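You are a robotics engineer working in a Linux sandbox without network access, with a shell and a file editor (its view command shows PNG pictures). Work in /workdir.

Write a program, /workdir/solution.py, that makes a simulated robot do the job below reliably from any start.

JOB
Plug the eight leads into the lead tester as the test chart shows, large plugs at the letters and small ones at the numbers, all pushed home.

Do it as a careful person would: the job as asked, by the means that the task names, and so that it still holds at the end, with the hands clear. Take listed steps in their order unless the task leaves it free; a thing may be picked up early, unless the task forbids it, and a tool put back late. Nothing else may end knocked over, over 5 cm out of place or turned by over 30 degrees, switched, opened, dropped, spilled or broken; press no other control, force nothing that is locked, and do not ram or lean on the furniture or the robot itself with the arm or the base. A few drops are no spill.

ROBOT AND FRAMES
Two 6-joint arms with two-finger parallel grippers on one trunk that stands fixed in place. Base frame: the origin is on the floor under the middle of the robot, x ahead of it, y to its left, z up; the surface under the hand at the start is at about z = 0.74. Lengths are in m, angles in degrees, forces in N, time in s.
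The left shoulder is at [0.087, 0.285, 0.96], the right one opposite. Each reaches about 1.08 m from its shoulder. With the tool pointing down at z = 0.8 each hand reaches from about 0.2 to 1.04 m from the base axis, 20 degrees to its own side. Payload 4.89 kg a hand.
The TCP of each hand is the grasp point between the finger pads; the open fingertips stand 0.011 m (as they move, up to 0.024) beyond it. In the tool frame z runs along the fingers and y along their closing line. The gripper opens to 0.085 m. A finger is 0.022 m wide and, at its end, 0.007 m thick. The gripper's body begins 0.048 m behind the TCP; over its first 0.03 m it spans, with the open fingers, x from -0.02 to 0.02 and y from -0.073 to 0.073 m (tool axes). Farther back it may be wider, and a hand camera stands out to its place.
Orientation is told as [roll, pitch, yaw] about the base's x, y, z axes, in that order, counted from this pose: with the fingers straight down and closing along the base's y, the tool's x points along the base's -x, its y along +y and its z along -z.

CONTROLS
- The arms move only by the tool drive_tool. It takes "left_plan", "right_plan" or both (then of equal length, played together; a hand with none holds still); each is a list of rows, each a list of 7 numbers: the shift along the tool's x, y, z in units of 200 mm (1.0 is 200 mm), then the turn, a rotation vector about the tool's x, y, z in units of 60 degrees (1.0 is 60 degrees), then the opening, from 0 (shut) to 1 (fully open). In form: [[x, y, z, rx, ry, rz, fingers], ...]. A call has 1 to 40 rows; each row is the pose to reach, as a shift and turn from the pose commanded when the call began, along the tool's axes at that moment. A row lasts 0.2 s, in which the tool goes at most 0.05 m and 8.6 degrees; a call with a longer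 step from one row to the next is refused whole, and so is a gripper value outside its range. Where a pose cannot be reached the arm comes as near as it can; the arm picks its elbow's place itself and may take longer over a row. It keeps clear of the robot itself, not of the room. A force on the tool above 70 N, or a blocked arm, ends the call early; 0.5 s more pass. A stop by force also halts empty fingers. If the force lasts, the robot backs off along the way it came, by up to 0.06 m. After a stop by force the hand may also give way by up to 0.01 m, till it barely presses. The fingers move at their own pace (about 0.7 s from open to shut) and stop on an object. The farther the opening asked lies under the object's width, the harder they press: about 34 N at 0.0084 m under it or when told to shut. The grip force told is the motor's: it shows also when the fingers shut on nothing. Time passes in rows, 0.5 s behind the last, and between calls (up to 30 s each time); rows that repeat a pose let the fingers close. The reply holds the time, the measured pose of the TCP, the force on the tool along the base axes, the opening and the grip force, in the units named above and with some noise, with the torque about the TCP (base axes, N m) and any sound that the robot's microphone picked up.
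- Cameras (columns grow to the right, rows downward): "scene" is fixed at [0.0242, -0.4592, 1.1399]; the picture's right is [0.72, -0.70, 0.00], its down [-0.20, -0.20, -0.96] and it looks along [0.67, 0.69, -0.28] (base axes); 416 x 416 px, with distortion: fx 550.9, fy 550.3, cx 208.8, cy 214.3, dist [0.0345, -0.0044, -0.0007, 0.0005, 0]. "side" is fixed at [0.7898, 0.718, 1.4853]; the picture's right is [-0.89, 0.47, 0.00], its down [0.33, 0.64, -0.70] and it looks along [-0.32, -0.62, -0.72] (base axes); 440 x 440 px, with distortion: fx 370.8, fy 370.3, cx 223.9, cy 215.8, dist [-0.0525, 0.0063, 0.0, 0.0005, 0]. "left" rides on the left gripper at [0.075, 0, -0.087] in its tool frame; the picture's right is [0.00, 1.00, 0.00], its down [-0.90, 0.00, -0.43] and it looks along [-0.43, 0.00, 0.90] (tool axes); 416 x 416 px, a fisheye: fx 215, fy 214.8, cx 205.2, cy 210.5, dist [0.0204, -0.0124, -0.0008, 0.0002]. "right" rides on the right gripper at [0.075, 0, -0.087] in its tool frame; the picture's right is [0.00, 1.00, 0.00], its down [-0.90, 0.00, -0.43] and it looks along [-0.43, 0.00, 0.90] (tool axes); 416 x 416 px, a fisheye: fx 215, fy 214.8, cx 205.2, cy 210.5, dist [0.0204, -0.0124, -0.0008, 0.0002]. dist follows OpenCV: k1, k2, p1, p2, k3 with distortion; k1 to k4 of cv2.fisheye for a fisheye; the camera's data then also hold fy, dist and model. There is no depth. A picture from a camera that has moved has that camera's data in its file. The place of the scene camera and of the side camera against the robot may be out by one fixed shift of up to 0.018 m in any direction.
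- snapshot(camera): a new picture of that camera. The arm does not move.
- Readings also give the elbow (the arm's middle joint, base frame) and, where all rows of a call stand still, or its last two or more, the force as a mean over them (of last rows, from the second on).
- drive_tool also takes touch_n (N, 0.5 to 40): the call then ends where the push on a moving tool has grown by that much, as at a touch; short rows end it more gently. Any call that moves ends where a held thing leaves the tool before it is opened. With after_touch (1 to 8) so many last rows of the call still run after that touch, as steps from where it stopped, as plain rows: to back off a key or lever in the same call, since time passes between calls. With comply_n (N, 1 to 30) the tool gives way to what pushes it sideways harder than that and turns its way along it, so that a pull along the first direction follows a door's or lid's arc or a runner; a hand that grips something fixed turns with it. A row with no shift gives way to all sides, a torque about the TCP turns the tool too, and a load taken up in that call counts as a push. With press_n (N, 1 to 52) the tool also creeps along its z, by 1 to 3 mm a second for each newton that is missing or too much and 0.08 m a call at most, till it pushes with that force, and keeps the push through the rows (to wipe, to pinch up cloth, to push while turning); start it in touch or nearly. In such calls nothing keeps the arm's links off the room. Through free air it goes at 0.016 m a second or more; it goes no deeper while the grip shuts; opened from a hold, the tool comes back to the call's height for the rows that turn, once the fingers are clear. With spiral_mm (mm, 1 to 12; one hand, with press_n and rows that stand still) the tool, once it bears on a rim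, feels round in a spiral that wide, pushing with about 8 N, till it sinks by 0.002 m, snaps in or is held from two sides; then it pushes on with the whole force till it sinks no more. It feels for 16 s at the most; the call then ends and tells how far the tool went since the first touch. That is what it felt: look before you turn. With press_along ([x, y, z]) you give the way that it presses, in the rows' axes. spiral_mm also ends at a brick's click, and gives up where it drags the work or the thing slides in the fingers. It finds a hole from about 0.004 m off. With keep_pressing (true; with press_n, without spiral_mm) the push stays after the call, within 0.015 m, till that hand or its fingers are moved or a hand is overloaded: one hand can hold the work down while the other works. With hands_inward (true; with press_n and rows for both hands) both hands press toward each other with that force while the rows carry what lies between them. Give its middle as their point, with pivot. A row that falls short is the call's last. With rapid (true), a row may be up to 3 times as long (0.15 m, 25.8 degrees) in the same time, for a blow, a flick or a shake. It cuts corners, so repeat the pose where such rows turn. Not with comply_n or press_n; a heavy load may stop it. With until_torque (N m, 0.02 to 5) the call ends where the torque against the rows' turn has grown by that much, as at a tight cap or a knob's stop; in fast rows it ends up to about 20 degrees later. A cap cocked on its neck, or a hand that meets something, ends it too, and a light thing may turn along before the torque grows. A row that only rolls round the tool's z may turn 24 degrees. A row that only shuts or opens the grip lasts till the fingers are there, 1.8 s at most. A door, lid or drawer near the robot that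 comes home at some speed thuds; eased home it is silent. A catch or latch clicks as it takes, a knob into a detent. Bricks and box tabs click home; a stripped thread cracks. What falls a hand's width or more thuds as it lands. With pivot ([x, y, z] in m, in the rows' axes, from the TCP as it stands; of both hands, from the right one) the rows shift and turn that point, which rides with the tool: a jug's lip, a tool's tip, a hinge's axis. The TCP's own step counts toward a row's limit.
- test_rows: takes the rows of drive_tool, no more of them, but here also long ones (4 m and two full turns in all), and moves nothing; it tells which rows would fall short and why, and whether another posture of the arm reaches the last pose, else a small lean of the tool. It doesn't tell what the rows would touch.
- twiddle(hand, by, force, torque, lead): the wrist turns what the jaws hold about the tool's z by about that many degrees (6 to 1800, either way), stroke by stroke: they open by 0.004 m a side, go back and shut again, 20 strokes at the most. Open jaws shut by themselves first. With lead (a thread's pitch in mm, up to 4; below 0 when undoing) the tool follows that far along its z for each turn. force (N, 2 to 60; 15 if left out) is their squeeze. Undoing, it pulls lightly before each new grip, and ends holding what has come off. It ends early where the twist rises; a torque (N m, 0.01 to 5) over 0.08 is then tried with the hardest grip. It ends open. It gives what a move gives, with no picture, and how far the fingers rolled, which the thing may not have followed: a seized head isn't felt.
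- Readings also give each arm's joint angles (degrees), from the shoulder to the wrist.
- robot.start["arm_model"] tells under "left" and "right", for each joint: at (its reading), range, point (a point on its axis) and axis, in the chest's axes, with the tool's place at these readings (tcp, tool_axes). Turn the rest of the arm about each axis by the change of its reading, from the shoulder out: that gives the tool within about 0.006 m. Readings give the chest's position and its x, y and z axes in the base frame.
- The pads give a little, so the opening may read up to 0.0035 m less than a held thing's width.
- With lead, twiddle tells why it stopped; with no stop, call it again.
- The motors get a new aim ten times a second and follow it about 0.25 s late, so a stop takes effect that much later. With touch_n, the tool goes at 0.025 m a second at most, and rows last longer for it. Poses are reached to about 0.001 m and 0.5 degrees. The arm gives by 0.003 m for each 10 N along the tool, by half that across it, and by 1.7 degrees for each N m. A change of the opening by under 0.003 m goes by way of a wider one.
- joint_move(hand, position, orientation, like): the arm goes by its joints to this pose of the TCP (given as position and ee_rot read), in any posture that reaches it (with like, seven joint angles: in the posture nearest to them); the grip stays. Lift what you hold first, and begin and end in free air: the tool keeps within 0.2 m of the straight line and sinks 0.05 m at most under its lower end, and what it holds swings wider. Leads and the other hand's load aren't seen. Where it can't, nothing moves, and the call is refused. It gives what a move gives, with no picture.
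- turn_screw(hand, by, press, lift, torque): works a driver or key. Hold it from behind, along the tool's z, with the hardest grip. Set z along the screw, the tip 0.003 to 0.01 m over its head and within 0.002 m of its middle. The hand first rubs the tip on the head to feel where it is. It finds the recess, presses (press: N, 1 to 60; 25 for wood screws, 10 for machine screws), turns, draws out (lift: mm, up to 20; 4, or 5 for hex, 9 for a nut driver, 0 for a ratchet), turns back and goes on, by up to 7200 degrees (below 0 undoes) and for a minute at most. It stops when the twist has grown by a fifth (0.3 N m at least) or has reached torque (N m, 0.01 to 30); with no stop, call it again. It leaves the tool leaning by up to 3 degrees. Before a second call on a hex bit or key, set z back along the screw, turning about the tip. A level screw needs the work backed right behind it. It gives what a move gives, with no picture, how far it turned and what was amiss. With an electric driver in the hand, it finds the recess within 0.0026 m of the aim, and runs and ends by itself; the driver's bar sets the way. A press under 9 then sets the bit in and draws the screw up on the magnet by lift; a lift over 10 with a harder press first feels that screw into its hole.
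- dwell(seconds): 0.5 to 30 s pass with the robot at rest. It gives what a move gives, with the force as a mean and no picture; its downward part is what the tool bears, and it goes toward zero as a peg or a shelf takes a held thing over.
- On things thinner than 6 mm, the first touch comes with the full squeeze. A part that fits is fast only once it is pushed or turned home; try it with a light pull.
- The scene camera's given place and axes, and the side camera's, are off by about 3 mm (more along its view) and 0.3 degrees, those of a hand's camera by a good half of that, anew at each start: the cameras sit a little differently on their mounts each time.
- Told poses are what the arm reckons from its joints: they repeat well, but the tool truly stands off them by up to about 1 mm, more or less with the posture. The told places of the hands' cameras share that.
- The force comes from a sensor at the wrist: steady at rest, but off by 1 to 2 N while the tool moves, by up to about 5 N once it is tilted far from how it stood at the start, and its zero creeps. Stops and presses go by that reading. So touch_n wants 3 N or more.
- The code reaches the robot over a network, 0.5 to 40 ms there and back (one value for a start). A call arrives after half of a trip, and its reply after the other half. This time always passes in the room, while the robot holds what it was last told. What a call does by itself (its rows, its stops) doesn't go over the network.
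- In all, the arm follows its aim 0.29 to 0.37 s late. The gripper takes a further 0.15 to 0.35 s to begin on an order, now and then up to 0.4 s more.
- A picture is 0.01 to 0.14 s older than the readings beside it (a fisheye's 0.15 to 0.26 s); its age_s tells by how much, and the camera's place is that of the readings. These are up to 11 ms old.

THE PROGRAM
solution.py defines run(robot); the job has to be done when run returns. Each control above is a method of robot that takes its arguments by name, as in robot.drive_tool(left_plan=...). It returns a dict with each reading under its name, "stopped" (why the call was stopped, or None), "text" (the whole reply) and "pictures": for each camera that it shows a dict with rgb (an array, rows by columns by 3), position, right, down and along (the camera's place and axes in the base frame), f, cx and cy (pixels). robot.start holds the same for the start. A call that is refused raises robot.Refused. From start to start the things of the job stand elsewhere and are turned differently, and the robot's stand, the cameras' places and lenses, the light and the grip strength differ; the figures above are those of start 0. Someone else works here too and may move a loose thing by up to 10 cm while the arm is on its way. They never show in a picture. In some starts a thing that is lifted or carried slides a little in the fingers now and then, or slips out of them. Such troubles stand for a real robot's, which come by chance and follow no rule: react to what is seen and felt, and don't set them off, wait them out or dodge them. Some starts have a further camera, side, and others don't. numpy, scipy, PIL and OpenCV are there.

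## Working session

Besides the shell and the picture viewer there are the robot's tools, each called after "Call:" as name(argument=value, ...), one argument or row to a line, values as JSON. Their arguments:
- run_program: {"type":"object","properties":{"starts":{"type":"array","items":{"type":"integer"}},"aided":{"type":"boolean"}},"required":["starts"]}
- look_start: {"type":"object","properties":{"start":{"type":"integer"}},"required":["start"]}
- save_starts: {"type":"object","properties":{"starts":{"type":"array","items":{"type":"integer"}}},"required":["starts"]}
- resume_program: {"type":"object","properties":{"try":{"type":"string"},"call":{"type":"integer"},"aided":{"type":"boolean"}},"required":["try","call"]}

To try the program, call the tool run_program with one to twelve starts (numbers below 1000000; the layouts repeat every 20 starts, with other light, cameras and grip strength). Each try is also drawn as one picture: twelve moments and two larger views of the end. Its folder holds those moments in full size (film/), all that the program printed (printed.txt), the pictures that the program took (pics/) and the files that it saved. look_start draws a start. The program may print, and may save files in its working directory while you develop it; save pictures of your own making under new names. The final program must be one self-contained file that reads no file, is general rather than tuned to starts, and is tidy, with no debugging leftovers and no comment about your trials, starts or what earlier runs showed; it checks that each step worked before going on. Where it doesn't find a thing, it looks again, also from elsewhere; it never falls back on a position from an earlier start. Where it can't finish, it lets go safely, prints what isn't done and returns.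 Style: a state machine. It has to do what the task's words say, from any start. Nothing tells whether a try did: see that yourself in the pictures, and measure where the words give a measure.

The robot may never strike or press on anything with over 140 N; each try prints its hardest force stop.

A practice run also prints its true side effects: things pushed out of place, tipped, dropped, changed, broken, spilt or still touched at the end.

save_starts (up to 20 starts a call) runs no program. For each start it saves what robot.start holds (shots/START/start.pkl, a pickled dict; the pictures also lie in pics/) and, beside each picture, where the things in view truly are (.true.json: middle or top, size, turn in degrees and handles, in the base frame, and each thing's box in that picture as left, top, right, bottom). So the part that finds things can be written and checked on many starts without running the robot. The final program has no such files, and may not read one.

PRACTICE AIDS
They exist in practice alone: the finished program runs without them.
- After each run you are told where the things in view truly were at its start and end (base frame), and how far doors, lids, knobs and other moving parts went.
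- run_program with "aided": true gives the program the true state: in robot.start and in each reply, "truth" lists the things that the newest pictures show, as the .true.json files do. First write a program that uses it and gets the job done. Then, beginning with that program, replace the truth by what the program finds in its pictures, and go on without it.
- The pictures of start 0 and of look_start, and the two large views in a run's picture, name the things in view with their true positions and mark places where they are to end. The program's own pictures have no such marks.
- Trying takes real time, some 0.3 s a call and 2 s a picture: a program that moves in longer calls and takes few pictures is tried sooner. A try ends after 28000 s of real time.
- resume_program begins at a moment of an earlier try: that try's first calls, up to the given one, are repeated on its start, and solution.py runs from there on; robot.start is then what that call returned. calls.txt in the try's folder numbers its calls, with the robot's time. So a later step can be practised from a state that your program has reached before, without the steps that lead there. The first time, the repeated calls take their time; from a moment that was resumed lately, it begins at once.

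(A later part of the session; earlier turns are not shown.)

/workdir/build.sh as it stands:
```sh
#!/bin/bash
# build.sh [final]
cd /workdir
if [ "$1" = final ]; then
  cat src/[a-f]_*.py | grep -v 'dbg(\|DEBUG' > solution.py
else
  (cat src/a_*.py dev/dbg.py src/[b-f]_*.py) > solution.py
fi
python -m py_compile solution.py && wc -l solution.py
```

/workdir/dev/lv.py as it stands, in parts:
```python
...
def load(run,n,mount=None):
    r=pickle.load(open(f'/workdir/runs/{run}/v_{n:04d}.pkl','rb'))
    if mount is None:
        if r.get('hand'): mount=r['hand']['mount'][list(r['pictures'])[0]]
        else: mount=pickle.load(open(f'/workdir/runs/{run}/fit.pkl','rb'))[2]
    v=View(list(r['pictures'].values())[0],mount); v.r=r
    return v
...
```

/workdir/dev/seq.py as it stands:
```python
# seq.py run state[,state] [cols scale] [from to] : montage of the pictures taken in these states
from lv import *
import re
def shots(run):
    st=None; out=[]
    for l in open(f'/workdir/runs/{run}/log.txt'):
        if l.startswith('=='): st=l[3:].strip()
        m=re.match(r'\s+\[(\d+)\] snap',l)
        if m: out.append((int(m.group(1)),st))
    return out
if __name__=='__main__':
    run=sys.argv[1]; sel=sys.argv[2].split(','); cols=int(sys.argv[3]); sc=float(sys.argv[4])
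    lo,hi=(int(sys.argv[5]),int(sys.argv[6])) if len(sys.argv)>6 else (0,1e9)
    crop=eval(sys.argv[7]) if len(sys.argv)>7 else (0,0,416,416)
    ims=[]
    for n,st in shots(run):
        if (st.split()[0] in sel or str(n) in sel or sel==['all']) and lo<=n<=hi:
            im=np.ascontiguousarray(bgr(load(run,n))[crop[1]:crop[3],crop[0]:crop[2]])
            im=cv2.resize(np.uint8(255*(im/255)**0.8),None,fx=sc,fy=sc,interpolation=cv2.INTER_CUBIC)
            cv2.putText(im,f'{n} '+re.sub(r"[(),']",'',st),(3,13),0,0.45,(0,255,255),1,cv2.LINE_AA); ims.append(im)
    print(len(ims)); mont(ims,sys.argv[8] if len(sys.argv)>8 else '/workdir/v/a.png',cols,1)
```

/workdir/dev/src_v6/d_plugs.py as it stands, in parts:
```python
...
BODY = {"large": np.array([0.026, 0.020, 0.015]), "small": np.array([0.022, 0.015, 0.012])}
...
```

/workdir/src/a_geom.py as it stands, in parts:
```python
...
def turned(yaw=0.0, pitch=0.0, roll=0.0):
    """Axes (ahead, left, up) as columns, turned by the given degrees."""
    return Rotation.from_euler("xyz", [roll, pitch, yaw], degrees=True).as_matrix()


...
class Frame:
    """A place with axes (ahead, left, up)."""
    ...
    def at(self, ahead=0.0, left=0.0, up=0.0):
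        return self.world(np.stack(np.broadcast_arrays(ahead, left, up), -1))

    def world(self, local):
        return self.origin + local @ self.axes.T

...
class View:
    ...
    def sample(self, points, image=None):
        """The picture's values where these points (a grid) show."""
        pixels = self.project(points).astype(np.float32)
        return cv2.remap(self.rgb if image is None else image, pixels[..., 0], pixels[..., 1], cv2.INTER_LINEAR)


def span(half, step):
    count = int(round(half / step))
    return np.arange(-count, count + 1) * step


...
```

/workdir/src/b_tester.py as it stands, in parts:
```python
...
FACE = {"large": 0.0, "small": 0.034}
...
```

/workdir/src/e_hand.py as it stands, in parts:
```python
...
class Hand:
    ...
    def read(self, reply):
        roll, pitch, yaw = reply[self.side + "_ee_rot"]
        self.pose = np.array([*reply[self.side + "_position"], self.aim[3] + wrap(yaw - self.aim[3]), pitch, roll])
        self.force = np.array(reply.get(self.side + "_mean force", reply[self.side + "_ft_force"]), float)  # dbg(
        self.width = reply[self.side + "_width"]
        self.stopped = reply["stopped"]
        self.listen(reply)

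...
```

```bash
cd /workdir; grep -n -A38 "^== inspect (4, 'large')" runs/031_start140/log.txt | cut -c1-280; cd dev; python - <<'EOF'
from seq import *
print([ (n,st) for n,st in shots('031_start140') if "(4, 'large')" in st or "(0, 'large')" in st][:22])
EOF
```

```text
302:== inspect (4, 'large')
303-  [85] t=179.9 (2s) l n=5  p=[0.6304, 0.5048, 0.8669] r=[0.0, 0.0, -11.4] F=[0.9, 0.23, -0.68] w=0.0853  
304-  [86] snap left
305-  [87] t=181.7 (2s) l n=5  p=[0.6076, 0.3979, 0.8683] r=[0.0, 0.0, -11.4] F=[0.07, -0.4, -0.2] w=0.0853  
306-  [88] snap left
307-    fit [0.5942 0.4564 0.7481] [-12.   1.  -3.] 0.962 [0.31 0.45 0.75]
308-== grasp (4, 'large')
309-  [89] t=183.6 (2s) l n=5  p=[0.5871, 0.4576, 0.8689] r=[-0.1, 0.2, -11.8] F=[0.15, 0.11, -0.88] w=0.0273  
310-  [90] t=184.9 (1s) l n=3  p=[0.5875, 0.4579, 0.8037] r=[-0.1, 0.2, -11.8] F=[0.7, -0.2, -0.3] w=0.0273  
311-  [91] t=187.2 (2s) l n=8 {'touch_n': 4} p=[0.5878, 0.4578, 0.7689] r=[-0.1, 0.2, -11.8] F=[-0.1, 0.5, -0.6] w=0.0273  
312-  [92] t=188.9 (2s) l n=1  p=[0.5878, 0.4578, 0.7689] r=[-0.1, 0.2, -11.8] F=[0.02, 0.19, -0.28] w=0.02  
313-  [93] t=190.2 (2s) l n=1  p=[0.5878, 0.4578, 0.7689] r=[-0.1, 0.2, -11.8] F=[0.14, 0.0, -0.28] w=0.02  
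314-== lift (4, 'large')
315-  [94] t=204.4 (30s) l n=36 {'touch_n': 4} p=[0.5877, 0.4582, 1.101] r=[-0.1, 0.2, -11.8] F=[0.0, 0.1, -1.5] w=0.02  
316-  [95] snap left
317-== lay (4, 'large')
318-  [96] t=207.2 (6s) l n=10  p=[0.6036, 0.433, 1.101] r=[-0.2, 0.0, -63.2] F=[-0.27, -0.03, -0.68] w=0.02  
319-  [97] t=211.9 (10s) l n=20  p=[0.6598, 0.2904, 0.862] r=[-0.2, 0.0, -23.6] F=[0.2, -0.1, -0.8] w=0.02  
320-== present (4, 'large')
321-  [98] t=216.1 (10s) l n=16 {'touch_n': 4} p=[0.6599, 0.2902, 0.783] r=[-0.2, 0.0, -23.6] F=[0.2, -0.14, -0.3] w=0.02  
322-  [99] snap left
323-== insert (4, 'large')
324-  [100] t=217.0 (2s) l n=1  p=[0.6634, 0.2896, 0.7832] r=[-0.2, 0.1, -23.6] F=[0.3, -0.1, 0.0] w=0.02  
325-  [101] t=224.8 (19s) l n=2 {'press_n': 15, 'spiral_mm': 6, 'press_along': [-1, 0, 0]} p=[0.6784, 0.2837, 0.7853] r=[-2.4, 8.8, -23.9] F=[-8.65, 4.07, 1.36] w=0.02  stopped in row 2 (left hand): it sank and bears again, or is held from two sides; the commanded pose is now the
326-  [102] t=226.4 (3s) l n=1  p=[0.6784, 0.2837, 0.7854] r=[-2.4, 8.9, -23.9] F=[-0.12, 0.39, -0.53] w=0.02  
327-  [103] t=228.7 (5s) l n=8  p=[0.6754, 0.2841, 0.7831] r=[-0.2, 0.6, -23.5] F=[-3.5, 1.57, -0.28] w=0.02  
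328-  [104] t=233.8 (11s) l n=2 {'press_n': 15, 'spiral_mm': 3, 'press_along': [-1, 0, 0]} p=[0.68, 0.2826, 0.7862] r=[-1.0, 8.7, -23.7] F=[-8.68, 2.91, 0.27] w=0.02 snap stopped in row 2 (left hand): it sank and bears again, or is held from two sides; the commanded pose is now t
329-== let_go (4, 'large')
330-  [105] t=235.6 (2s) l n=1  p=[0.68, 0.2826, 0.7863] r=[-1.0, 8.6, -23.7] F=[-0.58, 0.2, -0.12] w=0.0281  
331-  [106] t=237.4 (2s) l n=5  p=[0.6851, 0.2811, 0.9001] r=[0.0, -0.3, -23.7] F=[0.2, -0.1, -0.8] w=0.0281  
332-== choose (4, 'large')
333-  [107] t=239.2 (1s) l n=5  p=[0.6264, 0.3757, 0.9027] r=[0.2, -0.2, -0.1] F=[-0.13, 0.05, -0.35] w=0.0853  
334-  [108] snap left
335-      try [('small', np.float64(0.99), 7)]
336-      try [('small', np.float64(0.99), 0)]
337-      try [('large', np.float64(0.99), 2)]
338-      try [('small', np.float64(0.99), 4)]
339-    spot [-227   31] small 0.99 [0.25 0.23 0.21] 7 -136
340-    spot [-220   98] small 0.99 [0.71 0.28 0.26] 0 -170
[(59, "find_plug (0, 'large')"), (61, "inspect (0, 'large')"), (63, "inspect (0, 'large')"), (70, "lift (0, 'large')"), (74, "present (0, 'large')"), (80, "choose (0, 'large')"), (82, "choose (0, 'large')"), (84, "find_plug (4, 'large')"), (86, "inspect (4, 'large')"), (88, "inspect (4, 'large')"), (95, "lift (4, 'large')"), (99, "present (4, 'large')"), (108, "choose (4, 'large')"), (110, "choose (4, 'large')"), (428, "measure_tester (0, 'large')"), (430, "measure_tester (0, 'large')"), (432, "measure_tester (0, 'large')"), (434, "check (0, 'large')"), (436, "check (0, 'large')")]
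```

```bash
cd /workdir/dev; python seq.py 031_start140 70,74,88,95,99,108 3 3.2 0 9999 "(120,110,290,290)"
```

```text
6
```

View /workdir/v/a.png

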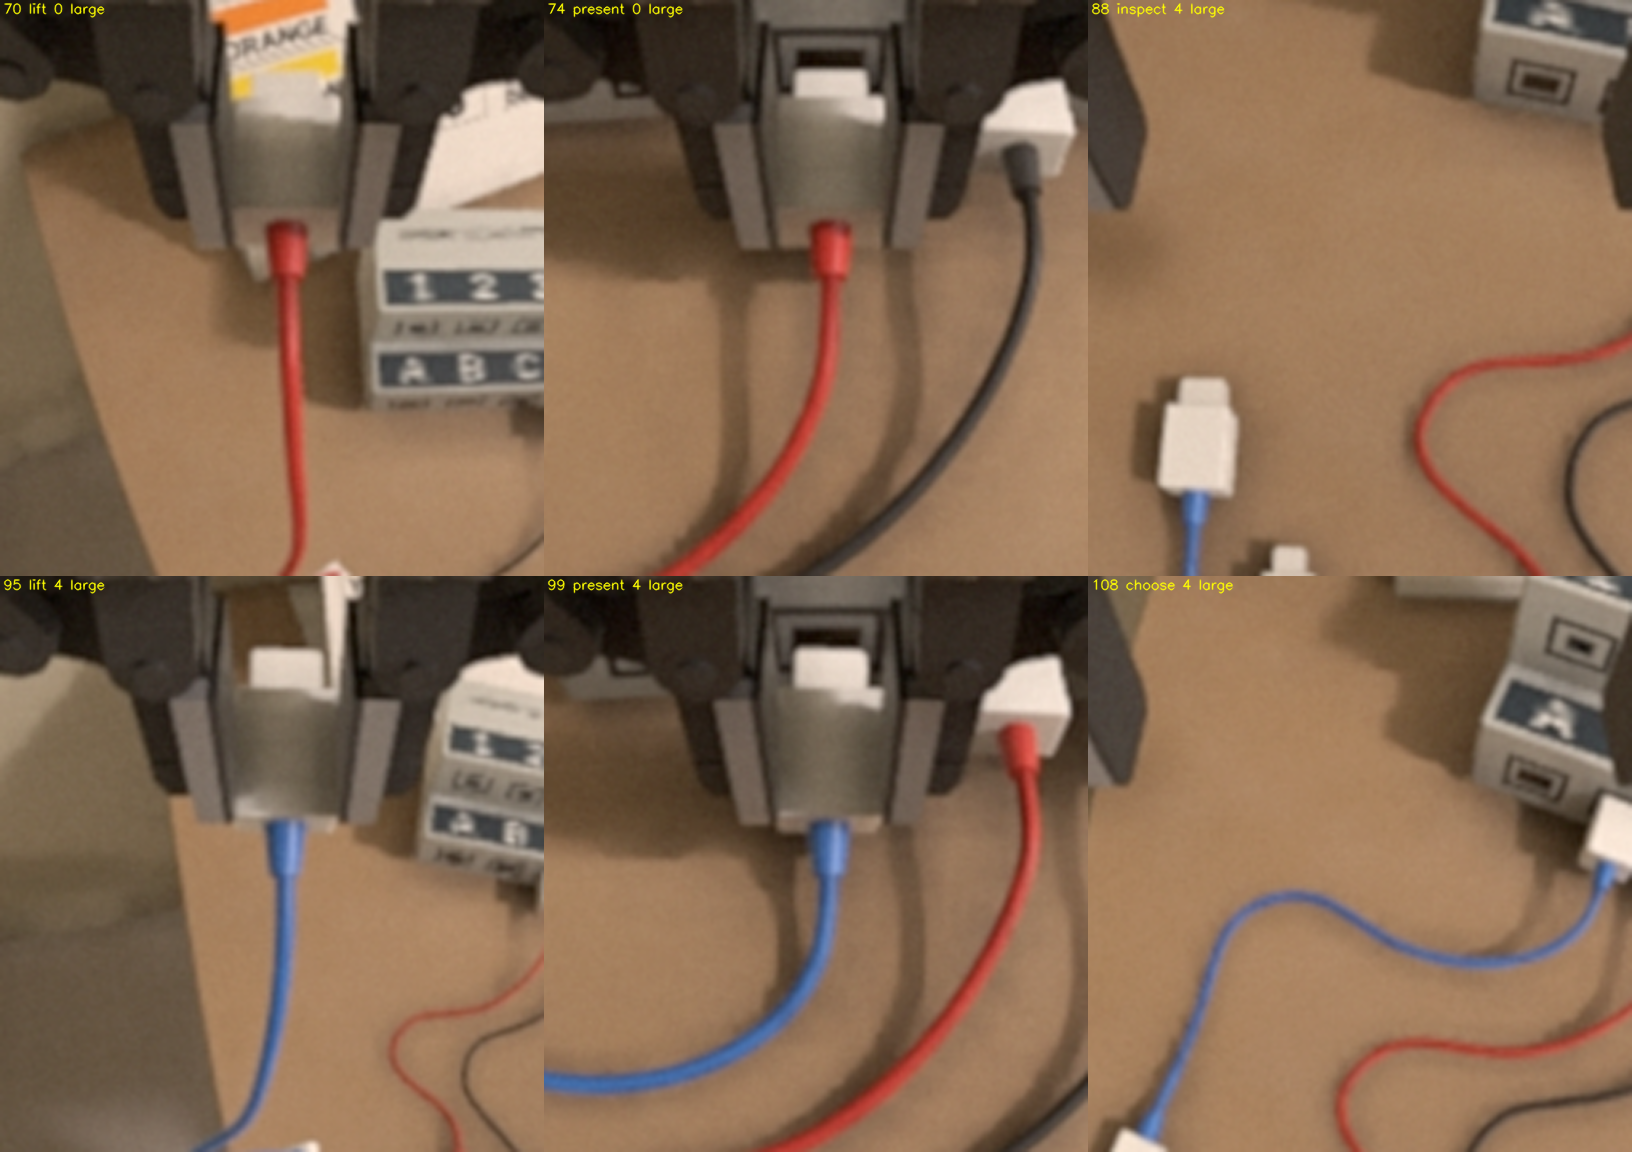

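```bash
cd /workdir/dev; cat > t33.py <<'EOF'
from seq import *
import os,ast
GRIP = {"large": np.array([-0.007, 0, 0.0215]), "small": np.array([-0.007, 0, 0.023])}
res=[]
for run in sorted(os.listdir('/workdir/runs')):
    if int(run[:3])<18 or not os.path.exists(f'/workdir/runs/{run}/log.txt'): continue
    for n,st in shots(run):
        if not st.startswith('present'): continue
        try: v=load(run,n)
        except Exception as e: continue
        h=v.r['hand']; lead,kind=h['key']; side=list(v.r['pictures'])[0]; last=v.r['last']
        r,p,y=last[side+'_ee_rot']; fr=Frame(last[side+'_position'],turned(y,p,r)); fr=Frame(fr.world(-GRIP[kind]),fr.axes)
        a=np.arange(-0.045,0.03,0.0005)
        strip=v.sample(fr.at(a[:,None],span(0.001,0.0005)[None],0.0025)).mean(1)/h['white']
        c=h['colours'][lead]
        if lead==7: m=-strip.mean(1); 
        else: m=strip@(c-c.mean())/np.linalg.norm(c-c.mean())
        g=-np.gradient(cv2.GaussianBlur(m.astype(np.float32)[:,None],(0,0),1.5)[:,0])
        sel=(a>-0.028)&(a<-0.006)
        if lead==7: continue
        res.append((run,n,lead,kind,a[sel][np.argmax(g[sel])]*1000+BODY[kind][0]*500))
for kind in FACE:
    x=np.array([r[4] for r in res if r[3]==kind]); print(kind,len(x),np.percentile(x,[0,1,5,25,50,75,95,99,100]).round(1))
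    for r in res:
        if r[3]==kind and abs(r[4]-np.median(x))>1.9: print('  ',r)
EOF
python t33.py
```

```text
large 282 [-8.  -1.5 -0.5  0.   1.   1.5  2.   2.5  3. ]
   ('018_start40', 168, 1, 'large', np.float64(-1.4999999999999716))
   ('018_start47', 160, 1, 'large', np.float64(-7.999999999999979))
   ('019_start47', 48, 3, 'large', np.float64(-0.9999999999999716))
   ('019_start69', 48, 0, 'large', np.float64(-0.9999999999999716))
   ('024_start95', 219, 6, 'large', np.float64(-1.4999999999999716))
   ('029_start105', 74, 3, 'large', np.float64(3.000000000000032))
   ('029_start119', 124, 2, 'large', np.float64(-0.9999999999999716))
   ('030_start116', 174, 5, 'large', np.float64(3.000000000000032))
   ('030_start116', 224, 6, 'large', np.float64(-0.9999999999999716))
   ('031_start140', 74, 0, 'large', np.float64(-1.4999999999999716))
   ('031_start140', 99, 4, 'large', np.float64(-5.499999999999975))
   ('031_start140', 127, 2, 'large', np.float64(-1.4999999999999716))
   ('031_start140', 177, 1, 'large', np.float64(-1.4999999999999716))
   ('031_start140', 202, 3, 'large', np.float64(-0.9999999999999716))
small 292 [-5.5 -4.5 -3.5 -0.5  0.5  1.5  2.5  3.5  4.5]
   ('018_start40', 236, 6, 'small', np.float64(-3.9999999999999716))
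   ('018_start40', 255, 3, 'small', np.float64(-4.499999999999972))
   ('018_start40', 275, 1, 'small', np.float64(-3.9999999999999716))
   ('018_start40', 294, 5, 'small', np.float64(-4.499999999999972))
   ('018_start40', 314, 2, 'small', np.float64(-3.4999999999999716))
   ('018_start40', 335, 4, 'small', np.float64(-4.499999999999972))
   ('018_start40', 356, 0, 'small', np.float64(-4.499999999999972))
   ('018_start44', 273, 1, 'small', np.float64(-2.49999999999997))
   ('018_start46', 369, 5, 'small', np.float64(-1.4999999999999698))
   ('018_start47', 548, 5, 'small', np.float64(2.5000000000000338))
   ('018_start51', 332, 2, 'small', np.float64(3.5000000000000346))
   ('018_start51', 353, 4, 'small', np.float64(2.5000000000000338))
   ('019_start47', 255, 4, 'small', np.float64(3.0000000000000346))
   ('019_start47', 383, 5, 'small', np.float64(2.5000000000000338))
   ('019_start69', 294, 1, 'small', np.float64(2.5000000000000338))
   ('019_start69', 359, 2, 'small', np.float64(-1.9999999999999698))
   ('019_start73', 337, 2, 'small', np.float64(4.5000000000000355))
   ('022_start74', 480, 2, 'small', np.float64(-1.9999999999999698))
   ('022_start74', 499, 3, 'small', np.float64(-1.9999999999999698))
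   ('022_start74', 596, 0, 'small', np.float64(-2.49999999999997))
   ('022_start74', 636, 4, 'small', np.float64(-5.499999999999972))
   ('022_start74', 661, 4, 'small', np.float64(-1.9999999999999698))
   ('022_start75', 470, 0, 'small', np.float64(2.5000000000000338))
   ('022_start77', 385, 6, 'small', np.float64(2.5000000000000338))
   ('023_start74', 153, 1, 'small', np.float64(-2.49999999999997))
   ('023_start74', 193, 2, 'small', np.float64(-1.9999999999999698))
   ('023_start74', 212, 3, 'small', np.float64(-1.9999999999999698))
   ('023_start74', 231, 5, 'small', np.float64(-1.4999999999999698))
   ('023_start74', 252, 4, 'small', np.float64(-1.9999999999999698))
   ('023_start74', 273, 0, 'small', np.float64(-1.9999999999999698))
   ('024_start78', 258, 4, 'small', np.float64(-2.9999999999999716))
   ('024_start78', 354, 2, 'small', np.float64(-2.49999999999997))
   ('024_start78', 375, 0, 'small', np.float64(-2.49999999999997))
   ('024_start94', 273, 3, 'small', np.float64(-1.4999999999999698))
   ('024_start94', 334, 4, 'small', np.float64(-1.4999999999999698))
   ('024_start94', 355, 0, 'small', np.float64(-2.49999999999997))
   ('024_start95', 257, 4, 'small', np.float64(3.0000000000000346))
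   ('024_start97', 260, 4, 'small', np.float64(2.5000000000000338))
   ('024_start97', 378, 2, 'small', np.float64(2.5000000000000338))
   ('029_start101', 257, 6, 'small', np.float64(-4.499999999999972))
   ('029_start101', 277, 1, 'small', np.float64(-3.9999999999999716))
   ('029_start101', 298, 4, 'small', np.float64(-2.9999999999999716))
   ('029_start101', 318, 0, 'small', np.float64(-2.9999999999999716))
   ('029_start101', 450, 2, 'small', np.float64(-2.49999999999997))
   ('029_start101', 575, 5, 'small', np.float64(-3.4999999999999716))
   ('029_start105', 275, 6, 'small', np.float64(2.5000000000000338))
   ('029_start105', 295, 4, 'small', np.float64(3.5000000000000346))
   ('029_start105', 315, 1, 'small', np.float64(2.5000000000000338))
   ('029_start108', 245, 6, 'small', np.float64(-2.9999999999999716))
   ('029_start108', 323, 5, 'small', np.float64(-1.9999999999999698))
   ('029_start108', 343, 2, 'small', np.float64(2.5000000000000338))
   ('029_start108', 387, 0, 'small', np.float64(-2.9999999999999716))
   ('029_start132', 304, 0, 'small', np.float64(2.5000000000000338))
   ('029_start132', 366, 5, 'small', np.float64(2.5000000000000338))
   ('030_start103', 344, 2, 'small', np.float64(4.5000000000000355))
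   ('030_start103', 388, 0, 'small', np.float64(3.0000000000000346))
   ('030_start113', 345, 2, 'small', np.float64(2.5000000000000338))
   ('030_start121', 279, 4, 'small', np.float64(-2.49999999999997))
   ('030_start121', 322, 1, 'small', np.float64(-2.49999999999997))
   ('030_start121', 405, 2, 'small', np.float64(-1.9999999999999698))
   ('031_start140', 247, 6, 'small', np.float64(-3.9999999999999716))
   ('031_start140', 267, 3, 'small', np.float64(-3.9999999999999716))
   ('031_start140', 288, 1, 'small', np.float64(-5.499999999999972))
   ('031_start140', 308, 5, 'small', np.float64(-3.4999999999999716))
   ('031_start140', 330, 2, 'small', np.float64(-4.999999999999973))
   ('031_start140', 352, 4, 'small', np.float64(-3.9999999999999716))
   ('031_start140', 374, 0, 'small', np.float64(-3.4999999999999716))
   ('031_start142', 269, 1, 'small', np.float64(-1.4999999999999698))
   ('031_start147', 348, 2, 'small', np.float64(-2.49999999999997))
```

```bash
cd /workdir; ls -t dev | head -40; cat dev/resume.py; for f in dev/x*.py dev/*drop*.py dev/*harn*.py; do [ -f $f ] && echo "--- $f" && cat $f; done 2>/dev/null | head -150
```

```text
t33.py
t32.py
src_v6
t31.py
t30.py
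t21.py
t20.py
resume.py
t24.py
t23.py
t22.py
src_v5
drop.py
lv.py
t17.py
src_v4
m12.py
e8.py
t18.py
src_v3
t16.py
t15.py
spots.pkl
t14.py
t13.py
x2.py
src_v2
layouts.pkl
layouts.py
t12.py
x1.py
exp.sh
m11.py
t11.py
t10.py
t9.py
e7.py
m10.py
seq.py
t8.py
# resume.py RUN CALL [extra code file] : solution.py that goes on from that call of that run
import sys,pickle,glob,re,subprocess,numpy as np
run,call=sys.argv[1],int(sys.argv[2])
subprocess.run(['/workdir/build.sh'])
src=open('/workdir/solution.py').read()
info={}; last=None; seated=[]; key=None
for l in open(f'/workdir/runs/{run}/log.txt'):
    m=re.match(r'\s+\[(\d+)\]',l)
    if m and int(m.group(1))>call: break
    if l.startswith('=='): key=eval(l[l.index('('):])
    if 'spiral_mm' in l and ' snap ' in l: seated.append(key)
    if m and 'snap ' in l and 't=' not in l:
        r=pickle.load(open(f'/workdir/runs/{run}/v_{int(m.group(1)):04d}.pkl','rb')); last=r['hand']; side=list(r['pictures'])[0]
        if last['white'] is not None: info[side]=(last['white'].tolist(),last['colours'].tolist())
        else: info.pop(side,None)
if 'right' not in info:
    exec(open('/workdir/dev/lv.py').read())
    v=load([r.split('/')[-1] for r in sorted(glob.glob('/workdir/runs/*'+run[3:]))][0],11); w,c,_=read_chart(v,Frame(last['tester'][0],turned(last['tester'][1]))); info['right']=(w.tolist(),c.tolist())
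sv=pickle.load(open(f'/workdir/runs/{run}/survey.pkl','rb'))
extra=open(sys.argv[3]).read() if len(sys.argv)>3 else ''
src=src[:src.index('def run(robot)')]+extra+f'''
def run(robot):
    robot.start.setdefault("arm_model", dict(left=dict(point=[[0.06,0.42,0]]), right=dict(point=[[0.06,-0.42,0]])))
    robot.start["chest position"]=np.zeros(3)
    robot = Logged(robot)
    job = Job(robot)
    job.tester=Frame({last['tester'][0].tolist()},turned({last['tester'][1]}))
    job.sockets=dict(large=[2,5,0,7,1,4,6,3],small=[0,3,2,5,1,7,6,4])
    job.seated={seated}
    for h in job.hands:
        h.mount=np.array({ {k:v.tolist() for k,v in last['mount'].items()} }[h.side]); h.white,h.colours=map(np.array,{info}[h.side])
    job.hand=job.hands[{int(side=='right')}]
    job.ground=Ground(job.tester,job.hands); job.kind='large'; job.lead=0
    job.ground.on_table+=[np.array(p) for p in {[p[:3].round(3).tolist() for p in sv[2].values()]}]
    job.ground.on_table+=[job.tester.at(-0.26,v) for v in (-0.25,0.25)]
    job.run(globals().get('first_state',lambda j:j.choose)(job))
'''
open('/workdir/solution.py','w').write(src); print(seated,side)
--- dev/x1.py

def run(robot):
    robot = Logged(robot)
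    robot.start.setdefault("arm_model", {"left": {"point": [[0.087, 0.285, 0]]}}); robot.start.setdefault("chest position", [0, 0, 0])
    h = Hand(robot, "left"); h.opening = 0
    T = Frame([0.5494, 0.0025, 0.74], turned(-9.86))
    home = socket_place("large", 3) - [0.013 + 0.002, 0, -0.019]
    def at(u, v=0, z=0): return [*T.world(home + np.array([u, v, z]) / 1000), T.yaw]
    def show(tag): print(tag, ((T.local(h.pose[:3]) - home) * 1000).round(1), (h.force @ T.axes).round(1), h.width, h.heard, (h.stopped or '')[:300])
    for v, z in [(0, 0), (3, 0), (0, -3), (-2.5, 2.5)]:
        h.move(at(-15, v, z), rest=2); h.aim = h.pose.copy(); h.move(at(-12, v, z), rest=2); show(f'gate {v} {z}')
        r = robot.drive_tool(left_plan=[[0] * 7] * 2, press_n=15, spiral_mm=6, press_along=[-1, 0, 0]); h.read(r); show('  spiral')
        if v == 3: print(r['text'][:700])
        h.aim = h.pose.copy(); h.move(rest=2); show('  rest')
        cur = (T.local(h.pose[:3]) - home) * 1000
        for k in range(1, 6):
            h.move(at(cur[0] - 0.8 * k, cur[1], cur[2]), rest=2); dbg('pull', k, (h.force @ T.axes).round(1), h.heard)
        h.move(at(-15, cur[1], cur[2]))
    h.move(at(-15, 17, 0), rest=2)
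    for u in range(-11, -1):
        h.move(at(u, 17, 0), rest=2); show(f'push {u}')
--- dev/x2.py

def run(robot):
    robot.start.setdefault("arm_model", {"right": {"point": [[0.087, -0.285, 0]]}}); robot.start.setdefault("chest position", [0, 0, 0])
    def show(r):
        print([l for l in r['text'].split('\n') if not l.startswith(('left', 'right_joint', 'right_elbow','right_torque','right_gr','chest','right joints', 'right_ft','right_width'))], r['stopped'], [k for k in r if not k.startswith(('left','right'))])
    rows = [[0,0,0,0,-0.13*k,0,1] for k in range(1,9)]
    show(robot.drive_tool(right_plan=[[0,0,0,0,0,0,1]]))
    show(robot.drive_tool(right_plan=[[0,0,0,0,0.13*k,0,1] for k in range(1,9)] + [[0,-0.2*k,0,0,1.04,0,1] for k in range(1,4)]))
    show(robot.drive_tool(right_plan=[[0,0,0,0,0,0,1]]*2))
    show(robot.drive_tool(right_plan=[[0,-0.2,0,0,0,0,1]]*2))
--- dev/drop.py

# test harness: lets plugs go in mid-carry, to exercise the recovery
import random as _rnd
_R = _rnd.Random(int(_tm.time()))
_move = Hand.move
def _dropping(self, *poses, **kw):
    job = DEBUG.get('job')
    if job and DEBUG.get('drop') and poses and job.holds() and 'step' in kw:
        DEBUG['drop'] -= 1
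        if not DEBUG['drop']:
            k = _R.randrange(len(poses)); a = self.feasible(poses[k - 1]) if k else self.aim; f = _R.uniform(0.2, 1)
            _move(self, *poses[:k], a + (self.feasible(poses[k]) - a) * f, **kw)
            _move(self, opening=self.width + 0.012); _move(self, rest=2); _move(self, opening=0)
            print('DROP', *(job.tester.local(self.pose[:3]) * 1000).round().astype(int), end=' ')
            return False
    return _move(self, *poses, **kw)
Hand.move = _dropping
_lift = Job.lift
def lift(self):
    DEBUG['job'] = self
    DEBUG['drop'] = (_R.randint(1, 3 if self.kind == 'large' else 2)) if self.attempts[self.key] == 1 and _R.random() < 0.3 else 0
    return _lift(self)
Job.lift = lift
```

```bash
cd /workdir; ./build.sh; sed -i 's/_R.random() < 0.3/_R.random() < 0.2/' dev/drop.py; cat dev/drop.py >> solution.py; python -m py_compile solution.py && tail -5 solution.py
```

```text
1400 solution.py
def lift(self):
    DEBUG['job'] = self
    DEBUG['drop'] = (_R.randint(1, 3 if self.kind == 'large' else 2)) if self.attempts[self.key] == 1 and _R.random() < 0.2 else 0
    return _lift(self)
Job.lift = lift
```

Call:
run_program(
  starts=[142,144,147,151],
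  aided=true,
)

```text
start 142: the program ran to its end; ended at 1017 s after 481 calls; force stops 0; side effects: none; picture: runs/032_start142/film.png
truly, at the start (base frame, m): red test lead middle [0.519, 0.209, 0.743]; red lead large plug middle [0.617, 0.238, 0.747], turned -80.0 degrees; red lead small plug middle [0.574, 0.2, 0.746], turned -80.0 degrees; orange test lead middle [0.522, -0.261, 0.744]; orange lead large plug middle [0.588, -0.247, 0.747], turned -52.0 degrees; orange lead small plug middle [0.567, -0.301, 0.746], turned -52.0 degrees; yellow test lead middle [0.432, 0.059, 0.743]; yellow lead large plug middle [0.533, 0.041, 0.747], turned -107.0 degrees; yellow lead small plug middle [0.477, 0.026, 0.746], turned -107.0 degrees; green test lead middle [0.431, -0.116, 0.743]; green lead large plug middle [0.531, -0.138, 0.747], turned -109.0 degrees; green lead small plug middle [0.475, -0.151, 0.746], turned -109.0 degrees; blue test lead middle [0.423, 0.316, 0.743]; blue lead large plug middle [0.524, 0.298, 0.747], turned -107.0 degrees; blue lead small plug middle [0.468, 0.283, 0.746], turned -107.0 degrees; purple test lead middle [0.407, -0.03, 0.743]
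truly, at the end (base frame, m): red test lead middle [0.53, 0.068, 0.78]; red lead large plug middle [0.577, 0.009, 0.761], turned -87.0 degrees; red lead small plug middle [0.605, 0.087, 0.807], turned -85.0 degrees; orange test lead middle [0.548, -0.045, 0.776]; orange lead large plug middle [0.587, -0.105, 0.761], turned -86.0 degrees; orange lead small plug middle [0.615, -0.027, 0.807], turned -82.0 degrees; yellow test lead middle [0.522, 0.025, 0.788]; yellow lead large plug middle [0.571, 0.084, 0.761], turned -85.0 degrees; yellow lead small plug middle [0.612, 0.011, 0.807], turned -84.0 degrees; green test lead middle [0.536, -0.146, 0.787]; green lead large plug middle [0.593, -0.18, 0.761], turned -88.0 degrees; green lead small plug middle [0.622, -0.102, 0.807], turned -85.0 degrees; blue test lead middle [0.542, 0.032, 0.778]; blue lead large plug middle [0.574, 0.047, 0.761], turned -86.0 degrees; blue lead small plug middle [0.609, 0.049, 0.807], turned -84.0 degrees; purple test lead middle [0.539, -0.145, 0.779]
16 
Gl r -69 -85 6 | -23 -1 -2 0.96 w 0.0199  lane -8 0.2 c1.3 -> -231 -129 [ 4.1 0.9 0.8 snap ] 
Ul r -87 5 8 | -22 0 -2 0.96 w 0.0199  lane 0 0.17 c0.2 -> -200 -41 [ 2.6 0.5 0.5 snap ] 
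Kl r -27 206 7 | 7 -2 -1 0.97 w 0.0199  lane -8 0.2 c1.7 -> -231 23 [ 1.6 0.4 0.2 snap ] 
Yl r -53 93 7 | -21 -1 -3 0.96 w 0.0199  lane -16 0.185 c0.2 -> -215 158 [ 1.6 0.7 0.5 snap ] 
Rl l 45 282 9 | 5 0 -5 0.96 w 0.0199  lane -16 0.2 c1.3 -> -230 86 [ 0.3 0.1 0.8 snap ] 
Pl l -140 -197 10 | -8 0 -7 0.94 w 0.0199  lane 32 0.185 c0.1 -> -180 -204 [ 0.9 -0.7 1.2 snap ] 
Ol r -22 -198 7 | 34 0 -1 0.98 w 0.0199  lane 24 0.2 c2.3 -> -207 -152 [ 3.7 1.3 1.3 snap ] 
Bl l -43 349 8 | -21 0 -4 0.97 w 0.0199  lane -64 0.2 c1.0 -> -155 257 [ 0.8 -0.2 1.0 snap ] 
Bs r -152 262 6 | 154 0 0 0.98 w 0.0151  DROP -146 258 58 snag [ 0.  0. -1.] 0.06 lost 0.0 
Bs r -172 248 6 | 163 -1 0 0.98 w 0.0147  [ 1.9 0.1 0.9 snap ] 
Os r -175 -92 8 | -64 4 -6 0.97 w 0.0151  DROP -76 -15 170 lost 0.0 
Os l -89 -73 8 | -7 -1 -3 0.99 w 0.0151  snag [ 0. -1.  1.] 0.03 
Os l -90 -73 8 | -6 -2 -3 0.98 w 0.0151  [ 3.2 -0.4 1.7 snap ] 
Ps l -175 -195 9 | -88 -2 -6 0.97 w 0.0147  [ 2.7 0.1 0.6 snap ] 
Rs l -226 94 6 | -146 -1 1 0.99 w 0.0151  [ 2.7 0.0 0.3 snap ] 
Ys l -204 150 6 | -130 0 0 0.99 w 0.0147  [ 3.6 -0.4 0.2 snap ] 
Ks l -231 31 7 | -139 -4 1 0.98 w 0.0147  [ 3.5 -0.1 0.4 snap ] 
Us l -196 -40 8 | -109 -2 -4 0.98 w 0.0147  [ 3.1 -0.2 0.9 snap ] 
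Gs l -242 -128 8 | -140 -2 3 0.99 w 0.0147  DROP -113 -107 170 lost 0.0 
Gs r -112 -183 8 | -53 11 -3 0.97 w 0.0147  [ 3.7 0.8 0.6 snap ] 
CHECK 2 set() 
All plugs are home.

start 144: the program ran to its end; ended at 1034 s after 507 calls; force stops 0; side effects: none; picture: runs/032_start144/film.png
truly, at the start (base frame, m): red test lead middle [0.386, 0.349, 0.743]; red lead large plug middle [0.488, 0.364, 0.747], turned -88.0 degrees; red lead small plug middle [0.44, 0.332, 0.746], turned -88.0 degrees; orange test lead middle [0.431, -0.015, 0.743]; orange lead large plug middle [0.533, -0.028, 0.747], turned -108.0 degrees; orange lead small plug middle [0.477, -0.041, 0.746], turned -108.0 degrees; yellow test lead middle [0.363, 0.22, 0.743]; yellow lead large plug middle [0.459, 0.185, 0.747], turned -116.0 degrees; yellow lead small plug middle [0.402, 0.18, 0.746], turned -116.0 degrees; green test lead middle [0.361, 0.036, 0.743]; green lead large plug middle [0.463, 0.038, 0.747], turned -95.0 degrees; green lead small plug middle [0.412, 0.013, 0.746], turned -95.0 degrees; blue test lead middle [0.446, 0.439, 0.743]; blue lead large plug middle [0.548, 0.446, 0.747], turned -92.0 degrees; blue lead small plug middle [0.498, 0.418, 0.746], turned -92.0 degrees; purple test lead middle [0.403, 0.135, 0.743]
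truly, at the end (base frame, m): red test lead middle [0.51, 0.294, 0.781]; red lead large plug middle [0.552, 0.232, 0.761], turned -96.0 degrees; red lead small plug middle [0.593, 0.305, 0.808], turned -94.0 degrees; orange test lead middle [0.507, 0.181, 0.784]; orange lead large plug middle [0.544, 0.118, 0.761], turned -96.0 degrees; orange lead small plug middle [0.584, 0.191, 0.808], turned -95.0 degrees; yellow test lead middle [0.522, 0.268, 0.779]; yellow lead large plug middle [0.558, 0.307, 0.761], turned -95.0 degrees; yellow lead small plug middle [0.587, 0.229, 0.808], turned -94.0 degrees; green test lead middle [0.502, 0.106, 0.775]; green lead large plug middle [0.538, 0.043, 0.76], turned -96.0 degrees; green lead small plug middle [0.578, 0.114, 0.808], turned -90.0 degrees; blue test lead middle [0.519, 0.272, 0.773]; blue lead large plug middle [0.555, 0.27, 0.761], turned -95.0 degrees; blue lead small plug middle [0.59, 0.267, 0.808], turned -94.0 degrees; purple test lead middle [0.49, 0.087, 0.78]
16 
Kl l -74 78 7 | -6 -2 -1 0.98 w 0.0199  lane -32 0.155 c1.9 -> -178 74 [ 0.7 -0.2 -0.1 snap ] 
Rl l -87 185 8 | 7 0 -1 0.98 w 0.0199  lane -40 0.185 c0.4 -> -194 150 [ 0.9 -0.4 1.4 snap ] 
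Bl l -32 270 8 | 2 0 -2 0.97 w 0.0199  lane -56 0.2 c0.6 -> -174 239 [ 1.4 -0.3 0.1 snap ] 
Yl l -102 5 8 | -22 1 -1 0.98 w 0.0199  lane -40 0.155 c1.9 -> -171 207 [ 1.1 -0.8 1.1 snap ] 
Ul l -54 -69 7 | -17 -1 -1 0.97 w 0.0199  lane 8 0.155 c0.0 -> -181 -60 [ 1.7 0.0 0.7 snap ] 
Ol l -14 -203 8 | -14 0 -3 0.98 w 0.0199  lane 8 0.2 c0.7 -> -225 -104 [ 0.9 -0.2 1.0 snap ] 
Gl l -88 -141 7 | -1 -1 -1 0.98 w 0.0199  lane 16 0.155 c0.5 -> -174 -192 [ 1.2 -0.2 1.1 snap ] 
Pl l 67 -257 8 | -25 -1 -2 0.97 w 0.0199  lane 16 0.2 c1.2 -> -218 -167 [ 0.8 -0.1 1.2 snap ] 
Ps l -215 -167 5 | -130 -1 -2 0.99 w 0.0151  DROP -210 -162 59 snag [ 0. -0. -0.] 0.06 lost 0.0 
Ps r -205 -180 6 | -127 -1 1 0.99 w 0.0147  [ 1.9 -0.8 1.1 snap ] 
Gs r -162 -190 6 | -88 -1 -2 0.99 w 0.0147  DROP -72 -95 171 lost 0.0 
Gs l -77 -126 23 | 7 4 55 0.97 w 0.016  comb -0.025 lost 0.0124 
Gs l -58 -120 9 | 0 14 1 0.98 w 0.0151  shift  
Gs r -133 -162 7 | -44 7 5 0.98 w 0.0155  [ 3.7 -0.9 1.3 snap ] 
Os l -228 -96 5 | -130 -1 -1 0.99 w 0.0147  [ 3.0 -0.3 0.8 snap ] 
Us l -191 -63 6 | -109 -2 -1 0.99 w 0.0147  [ 1.2 0.1 -0.2 snap ] 
Ys l -170 209 6 | 201 1 1 0.98 w 0.0147  [ 2.8 -0.9 0.8 snap ] 
Bs l -164 250 6 | 163 0 3 0.98 w 0.0151  [ 1.7 -0.8 1.5 snap ] 
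Rs l -191 153 6 | -165 0 1 0.99 w 0.0151  [ 1.9 -0.1 0.2 snap ] 
Ks l -190 64 5 | -134 -2 -2 0.99 w 0.0151  DROP -94 27 170 lost 0.0 
Ks r -97 5 6 | -52 -3 -3 0.97 w 0.0151  [ 3.3 -1.9 0.5 snap ] 
CHECK 2 set() 
All plugs are home.

start 147: the program ran to its end; ended at 989 s after 466 calls; force stops 0; side effects: none; picture: runs/032_start147/film.png
truly, at the start (base frame, m): red test lead middle [0.508, 0.378, 0.743]; red lead large plug middle [0.605, 0.41, 0.747], turned -78.0 degrees; red lead small plug middle [0.563, 0.371, 0.746], turned -78.0 degrees; orange test lead middle [0.431, -0.069, 0.743]; orange lead large plug middle [0.53, -0.091, 0.747], turned -109.0 degrees; orange lead small plug middle [0.474, -0.103, 0.746], turned -109.0 degrees; yellow test lead middle [0.463, 0.21, 0.744]; yellow lead large plug middle [0.558, 0.17, 0.747], turned -120.0 degrees; yellow lead small plug middle [0.5, 0.169, 0.746], turned -117.0 degrees; green test lead middle [0.509, -0.011, 0.743]; green lead large plug middle [0.582, 0.06, 0.747], turned -52.0 degrees; green lead small plug middle [0.562, 0.006, 0.746], turned -52.0 degrees; blue test lead middle [0.322, 0.36, 0.743]; blue lead large plug middle [0.424, 0.37, 0.747], turned -91.0 degrees; blue lead small plug middle [0.375, 0.341, 0.746], turned -91.0 degrees; purple test lead middle [0.447, 0.095, 0.743]
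truly, at the end (base frame, m): red test lead middle [0.579, 0.226, 0.781]; red lead large plug middle [0.62, 0.163, 0.761], turned -90.0 degrees; red lead small plug middle [0.653, 0.239, 0.808], turned -88.0 degrees; orange test lead middle [0.581, 0.112, 0.784]; orange lead large plug middle [0.622, 0.049, 0.761], turned -90.0 degrees; orange lead small plug middle [0.655, 0.125, 0.808], turned -88.0 degrees; yellow test lead middle [0.566, 0.183, 0.787]; yellow lead large plug middle [0.618, 0.239, 0.761], turned -90.0 degrees; yellow lead small plug middle [0.655, 0.163, 0.807], turned -89.0 degrees; green test lead middle [0.57, 0.019, 0.786]; green lead large plug middle [0.623, -0.027, 0.761], turned -90.0 degrees; green lead small plug middle [0.657, 0.049, 0.808], turned -89.0 degrees; blue test lead middle [0.588, 0.187, 0.779]; blue lead large plug middle [0.619, 0.201, 0.761], turned -90.0 degrees; blue lead small plug middle [0.654, 0.201, 0.807], turned -87.0 degrees; purple test lead middle [0.57, 0.015, 0.785]
16 
Gl l -52 -45 8 | 38 0 0 0.99 w 0.02  lane -8 0.155 c1.8 -> -187 -136 [ 1.3 -0.4 0.9 snap ] 
Ul l -87 10 7 | 4 0 -1 0.97 w 0.0205  lane 8 0.2 c0.6 -> -225 -66 [ 0.7 -0.8 0.6 snap ] 
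Yl l -75 66 8 | -31 -1 -1 0.97 w 0.02  lane 24 0.2 c4.5 -> -207 38 [ 0.2 -0.5 0.6 snap ] 
Kl l -100 139 7 | 53 -4 1 0.95 blocked 8 tug -0.026 0.0076 shift  lost 0.0076 
Kl r -92 87 7 | 45 -1 1 0.98 w 0.02  lane 0 0.155 c0.5 -> -185 -3 [ 2.3 -0.1 1.4 snap ] 
Rl l -23 305 7 | 11 -1 -1 0.97 w 0.02  lane -32 0.2 c0.7 -> -216 136 [ 0.8 -0.5 0.6 snap ] 
Ol l -106 -195 8 | -20 1 -3 0.96 w 0.02  lane 48 0.2 c1.4 -> -158 -211 [ 0.7 -0.6 -0.1 snap ] 
Bl l -205 268 8 | -2 1 -1 0.97 w 0.02  lane -56 0.2 c0.8 -> -174 239 [ 0.5 -0.8 1.3 snap ] 
Pl l -188 -270 8 | -5 -1 -2 0.95 w 0.02  lane 32 0.2 c0.7 -> -193 -211 [ 0.7 -0.3 0.6 snap ] 
Ps l -178 -204 6 | -91 -2 -2 0.98 w 0.0147  [ 2.5 -0.5 0.6 snap ] 
Bs l -157 253 6 | 160 0 0 0.99 w 0.0147  [ 2.3 -1.0 0.6 snap ] 
Os l -135 -180 6 | -68 0 -2 0.98 w 0.0152 0.0147 [ 1.5 -0.2 0.7 snap ] 
Rs l -196 172 7 | -172 3 -1 0.99 w 0.0147  [ 2.4 -0.5 1.0 snap ] 
Ks l -172 37 10 | 87 -11 5 0.99 w 0.0152  [ 0.2 0.3 1.1 snap ] 
Ys l -197 67 9 | -110 1 -22 0.99 w 0.0163  shift  
Ys l -220 106 9 | -128 1 -26 0.99 w 0.0163  comb -0.025 
Ys l -200 139 6 | -127 0 -2 0.99 w 0.0152  [ 1.7 -0.2 0.7 snap ] 
Us l -219 -59 6 | -118 -3 -1 0.99 w 0.0152  [ 1.9 -0.2 0.9 snap ] 
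Gs l -199 -148 6 | -111 -1 0 0.99 w 0.0147  [ 2.0 -1.0 0.8 snap ] 
CHECK 2 set() 
All plugs are home.

start 151: the program ran to its end; ended at 1127 s after 529 calls; force stops 0; side effects: none; picture: runs/032_start151/film.png
truly, at the start (base frame, m): red test lead middle [0.52, 0.424, 0.743]; red lead large plug middle [0.623, 0.424, 0.747], turned -96.0 degrees; red lead small plug middle [0.571, 0.4, 0.746], turned -96.0 degrees; orange test lead middle [0.408, -0.103, 0.743]; orange lead large plug middle [0.51, -0.093, 0.747], turned -91.0 degrees; orange lead small plug middle [0.461, -0.122, 0.746], turned -91.0 degrees; yellow test lead middle [0.362, 0.135, 0.743]; yellow lead large plug middle [0.464, 0.133, 0.747], turned -97.0 degrees; yellow lead small plug middle [0.412, 0.11, 0.746], turned -97.0 degrees; green test lead middle [0.456, 0.021, 0.743]; green lead large plug middle [0.557, 0.035, 0.747], turned -90.0 degrees; green lead small plug middle [0.509, 0.005, 0.746], turned -90.0 degrees; blue test lead middle [0.42, 0.299, 0.744]; blue lead large plug middle [0.513, 0.345, 0.747], turned -68.0 degrees; blue lead small plug middle [0.475, 0.297, 0.746], turned -70.0 degrees; purple test lead middle [0.386, 0.065, 0.743]
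truly, at the end (base frame, m): red test lead middle [0.553, 0.22, 0.783]; red lead large plug middle [0.598, 0.16, 0.761], turned -87.0 degrees; red lead small plug middle [0.626, 0.238, 0.808], turned -85.0 degrees; orange test lead middle [0.562, 0.106, 0.784]; orange lead large plug middle [0.607, 0.047, 0.761], turned -88.0 degrees; orange lead small plug middle [0.636, 0.124, 0.807], turned -84.0 degrees; yellow test lead middle [0.556, 0.169, 0.794]; yellow lead large plug middle [0.591, 0.234, 0.761], turned 98.0 degrees; yellow lead small plug middle [0.632, 0.163, 0.807], turned 93.0 degrees; green test lead middle [0.568, 0.03, 0.777]; green lead large plug middle [0.613, -0.03, 0.761], turned -87.0 degrees; green lead small plug middle [0.642, 0.049, 0.807], turned -86.0 degrees; blue test lead middle [0.541, 0.185, 0.788]; blue lead large plug middle [0.594, 0.198, 0.761], turned -88.0 degrees; blue lead small plug middle [0.629, 0.199, 0.807], turned -83.0 degrees; purple test lead middle [0.558, 0.008, 0.785]
16 
Kl l -59 137 8 | -22 -2 -2 0.97 w 0.02  lane -32 0.2 c0.5 -> -216 98 [ 0.6 0.2 0.2 snap ] 
Bl l -81 248 8 | 18 0 -2 0.97 w 0.02  DROP -89 247 51 snag [ 0. -0. -0.] 0.05 lost 0.0 
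Bl l -81 249 9 | 13 0 -2 0.97 w 0.02  lane -40 0.2 c0.2 -> -205 198 [ 1.6 -0.3 1.3 snap ] 
Yl l -148 41 8 | -12 0 -1 0.98 w 0.02  lane -64 0.17 c0.6 -> -142 268 DROP -93 194 361 lost 0.0 
Ul l -129 -20 8 | -6 -1 -1 0.98 w 0.02  lane -8 0.2 c1.5 -> -231 -15 [ 1.3 0.1 1.1 snap ] 
Gl l -62 -64 8 | -4 0 -3 0.97 w 0.02  lane -8 0.2 c0.9 -> -231 -129 [ 0.7 -0.2 1.0 snap ] 
Rl l 34 318 8 | -10 0 -4 0.97 w 0.02  lane -8 0.17 c1.4 -> -202 56 [ 1.2 0.1 0.7 snap ] 
Ol l -120 -187 8 | -5 1 -4 0.96 w 0.02  lane 32 0.17 c0.4 -> -168 -158 [ 0.7 0.3 0.8 snap ] 
Yl l -118 215 12 | -98 6 17 0.95 w 0.0171 0.0151 topple 58.0 
Yl r -128 100 7 | -17 0 -1 0.96 w 0.02  lane -64 0.185 c0.5 -> -148 281 
Yl l -109 187 10 | 7 6 -2 0.97 w 0.02  lane -64 0.185 c0.5 -> -148 281 [ 1.2 0.3 1.6 snap ] 
Pl l -92 -308 9 | -20 0 -5 0.96 w 0.02  lane 40 0.2 c0.2 -> -177 -231 [ 1.3 -0.1 0.9 snap ] 
Ps l -174 -207 7 | -87 -1 -4 0.97 w 0.0151  [ 3.0 -0.4 0.5 snap ] 
Ys l -65 255 7 | 33 1 -1 0.99 w 0.0148  DROP -71 251 29 snag [0. 0. 0.] 0.03 
Ys l -64 255 7 | 31 1 -2 0.99 w 0.0148  [ 1.7 0.1 1.2 snap ] 
Os l -162 -140 7 | -78 3 -4 0.98 w 0.0148  [ 2.3 -0.1 1.1 snap ] 
Rs l -196 71 6 | -130 0 -1 0.99 w 0.0151  [ 3.6 -0.4 0.6 snap ] 
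Gs l -229 -122 6 | -138 -2 0 0.99 w 0.0151  [ 3.8 -0.0 0.3 snap ] 
Us l -225 -11 6 | -134 -2 1 0.99 w 0.0151  [ 2.7 0.1 1.1 snap ] 
Bs l -208 201 7 | -174 -1 2 0.99 w 0.0148  [ 1.3 -0.6 0.4 snap ] 
Ks l -212 109 7 | -164 -4 -1 0.99 w 0.0148  DROP -126 73 161 snag [-0. -0. -0.] 0.16 lost 0.0 
Ks r -187 -10 7 | -111 6 1 0.98 w 0.0148  [ 2.7 0.7 1.6 snap ] 
CHECK 2 set() 
All plugs are home.
```

```bash
cd /workdir; ls runs | tail -5; ./build.sh final; grep -n "dbg\|DEBUG\|pickle\|_pk\|open(\|Logged\|truth\|_rnd" solution.py; grep -n "print(" solution.py; awk 'length>120' solution.py | wc -l; head -20 solution.py; tail -8 solution.py; md5sum solution.py
```

```text
031_start151
032_start142
032_start144
032_start147
032_start151
1334 solution.py
811:                print("A call was refused:", refusal)
821:            print("Not done: the tester or its chart couldn't be made out, so nothing is plugged in.")
823:            print("Not done: no plug is home in", names(missing))
825:            print("All plugs have snapped in, but I couldn't see that they are still home in", names(self.unsure))
827:            print("All plugs are home.")
0
import collections
import copy
import functools
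import itertools
import math

import cv2
import numpy as np
from scipy.optimize import least_squares, linear_sum_assignment
from scipy.spatial.transform import Rotation
from scipy.special import ndtr

TABLE = 0.74
UP = np.array([0.0, 0.0, 1.0])


# ---------------------------------------------------------------- geometry and cameras

def turned(yaw=0.0, pitch=0.0, roll=0.0):
    """Axes (ahead, left, up) as columns, turned by the given degrees."""

    def finish(self):
        self.park(self.hand)


def run(robot):
    job = Job(robot)
    job.run(job.start)
dc5ffd8af04b5cb7a5fed789f8fc517c  solution.py
```

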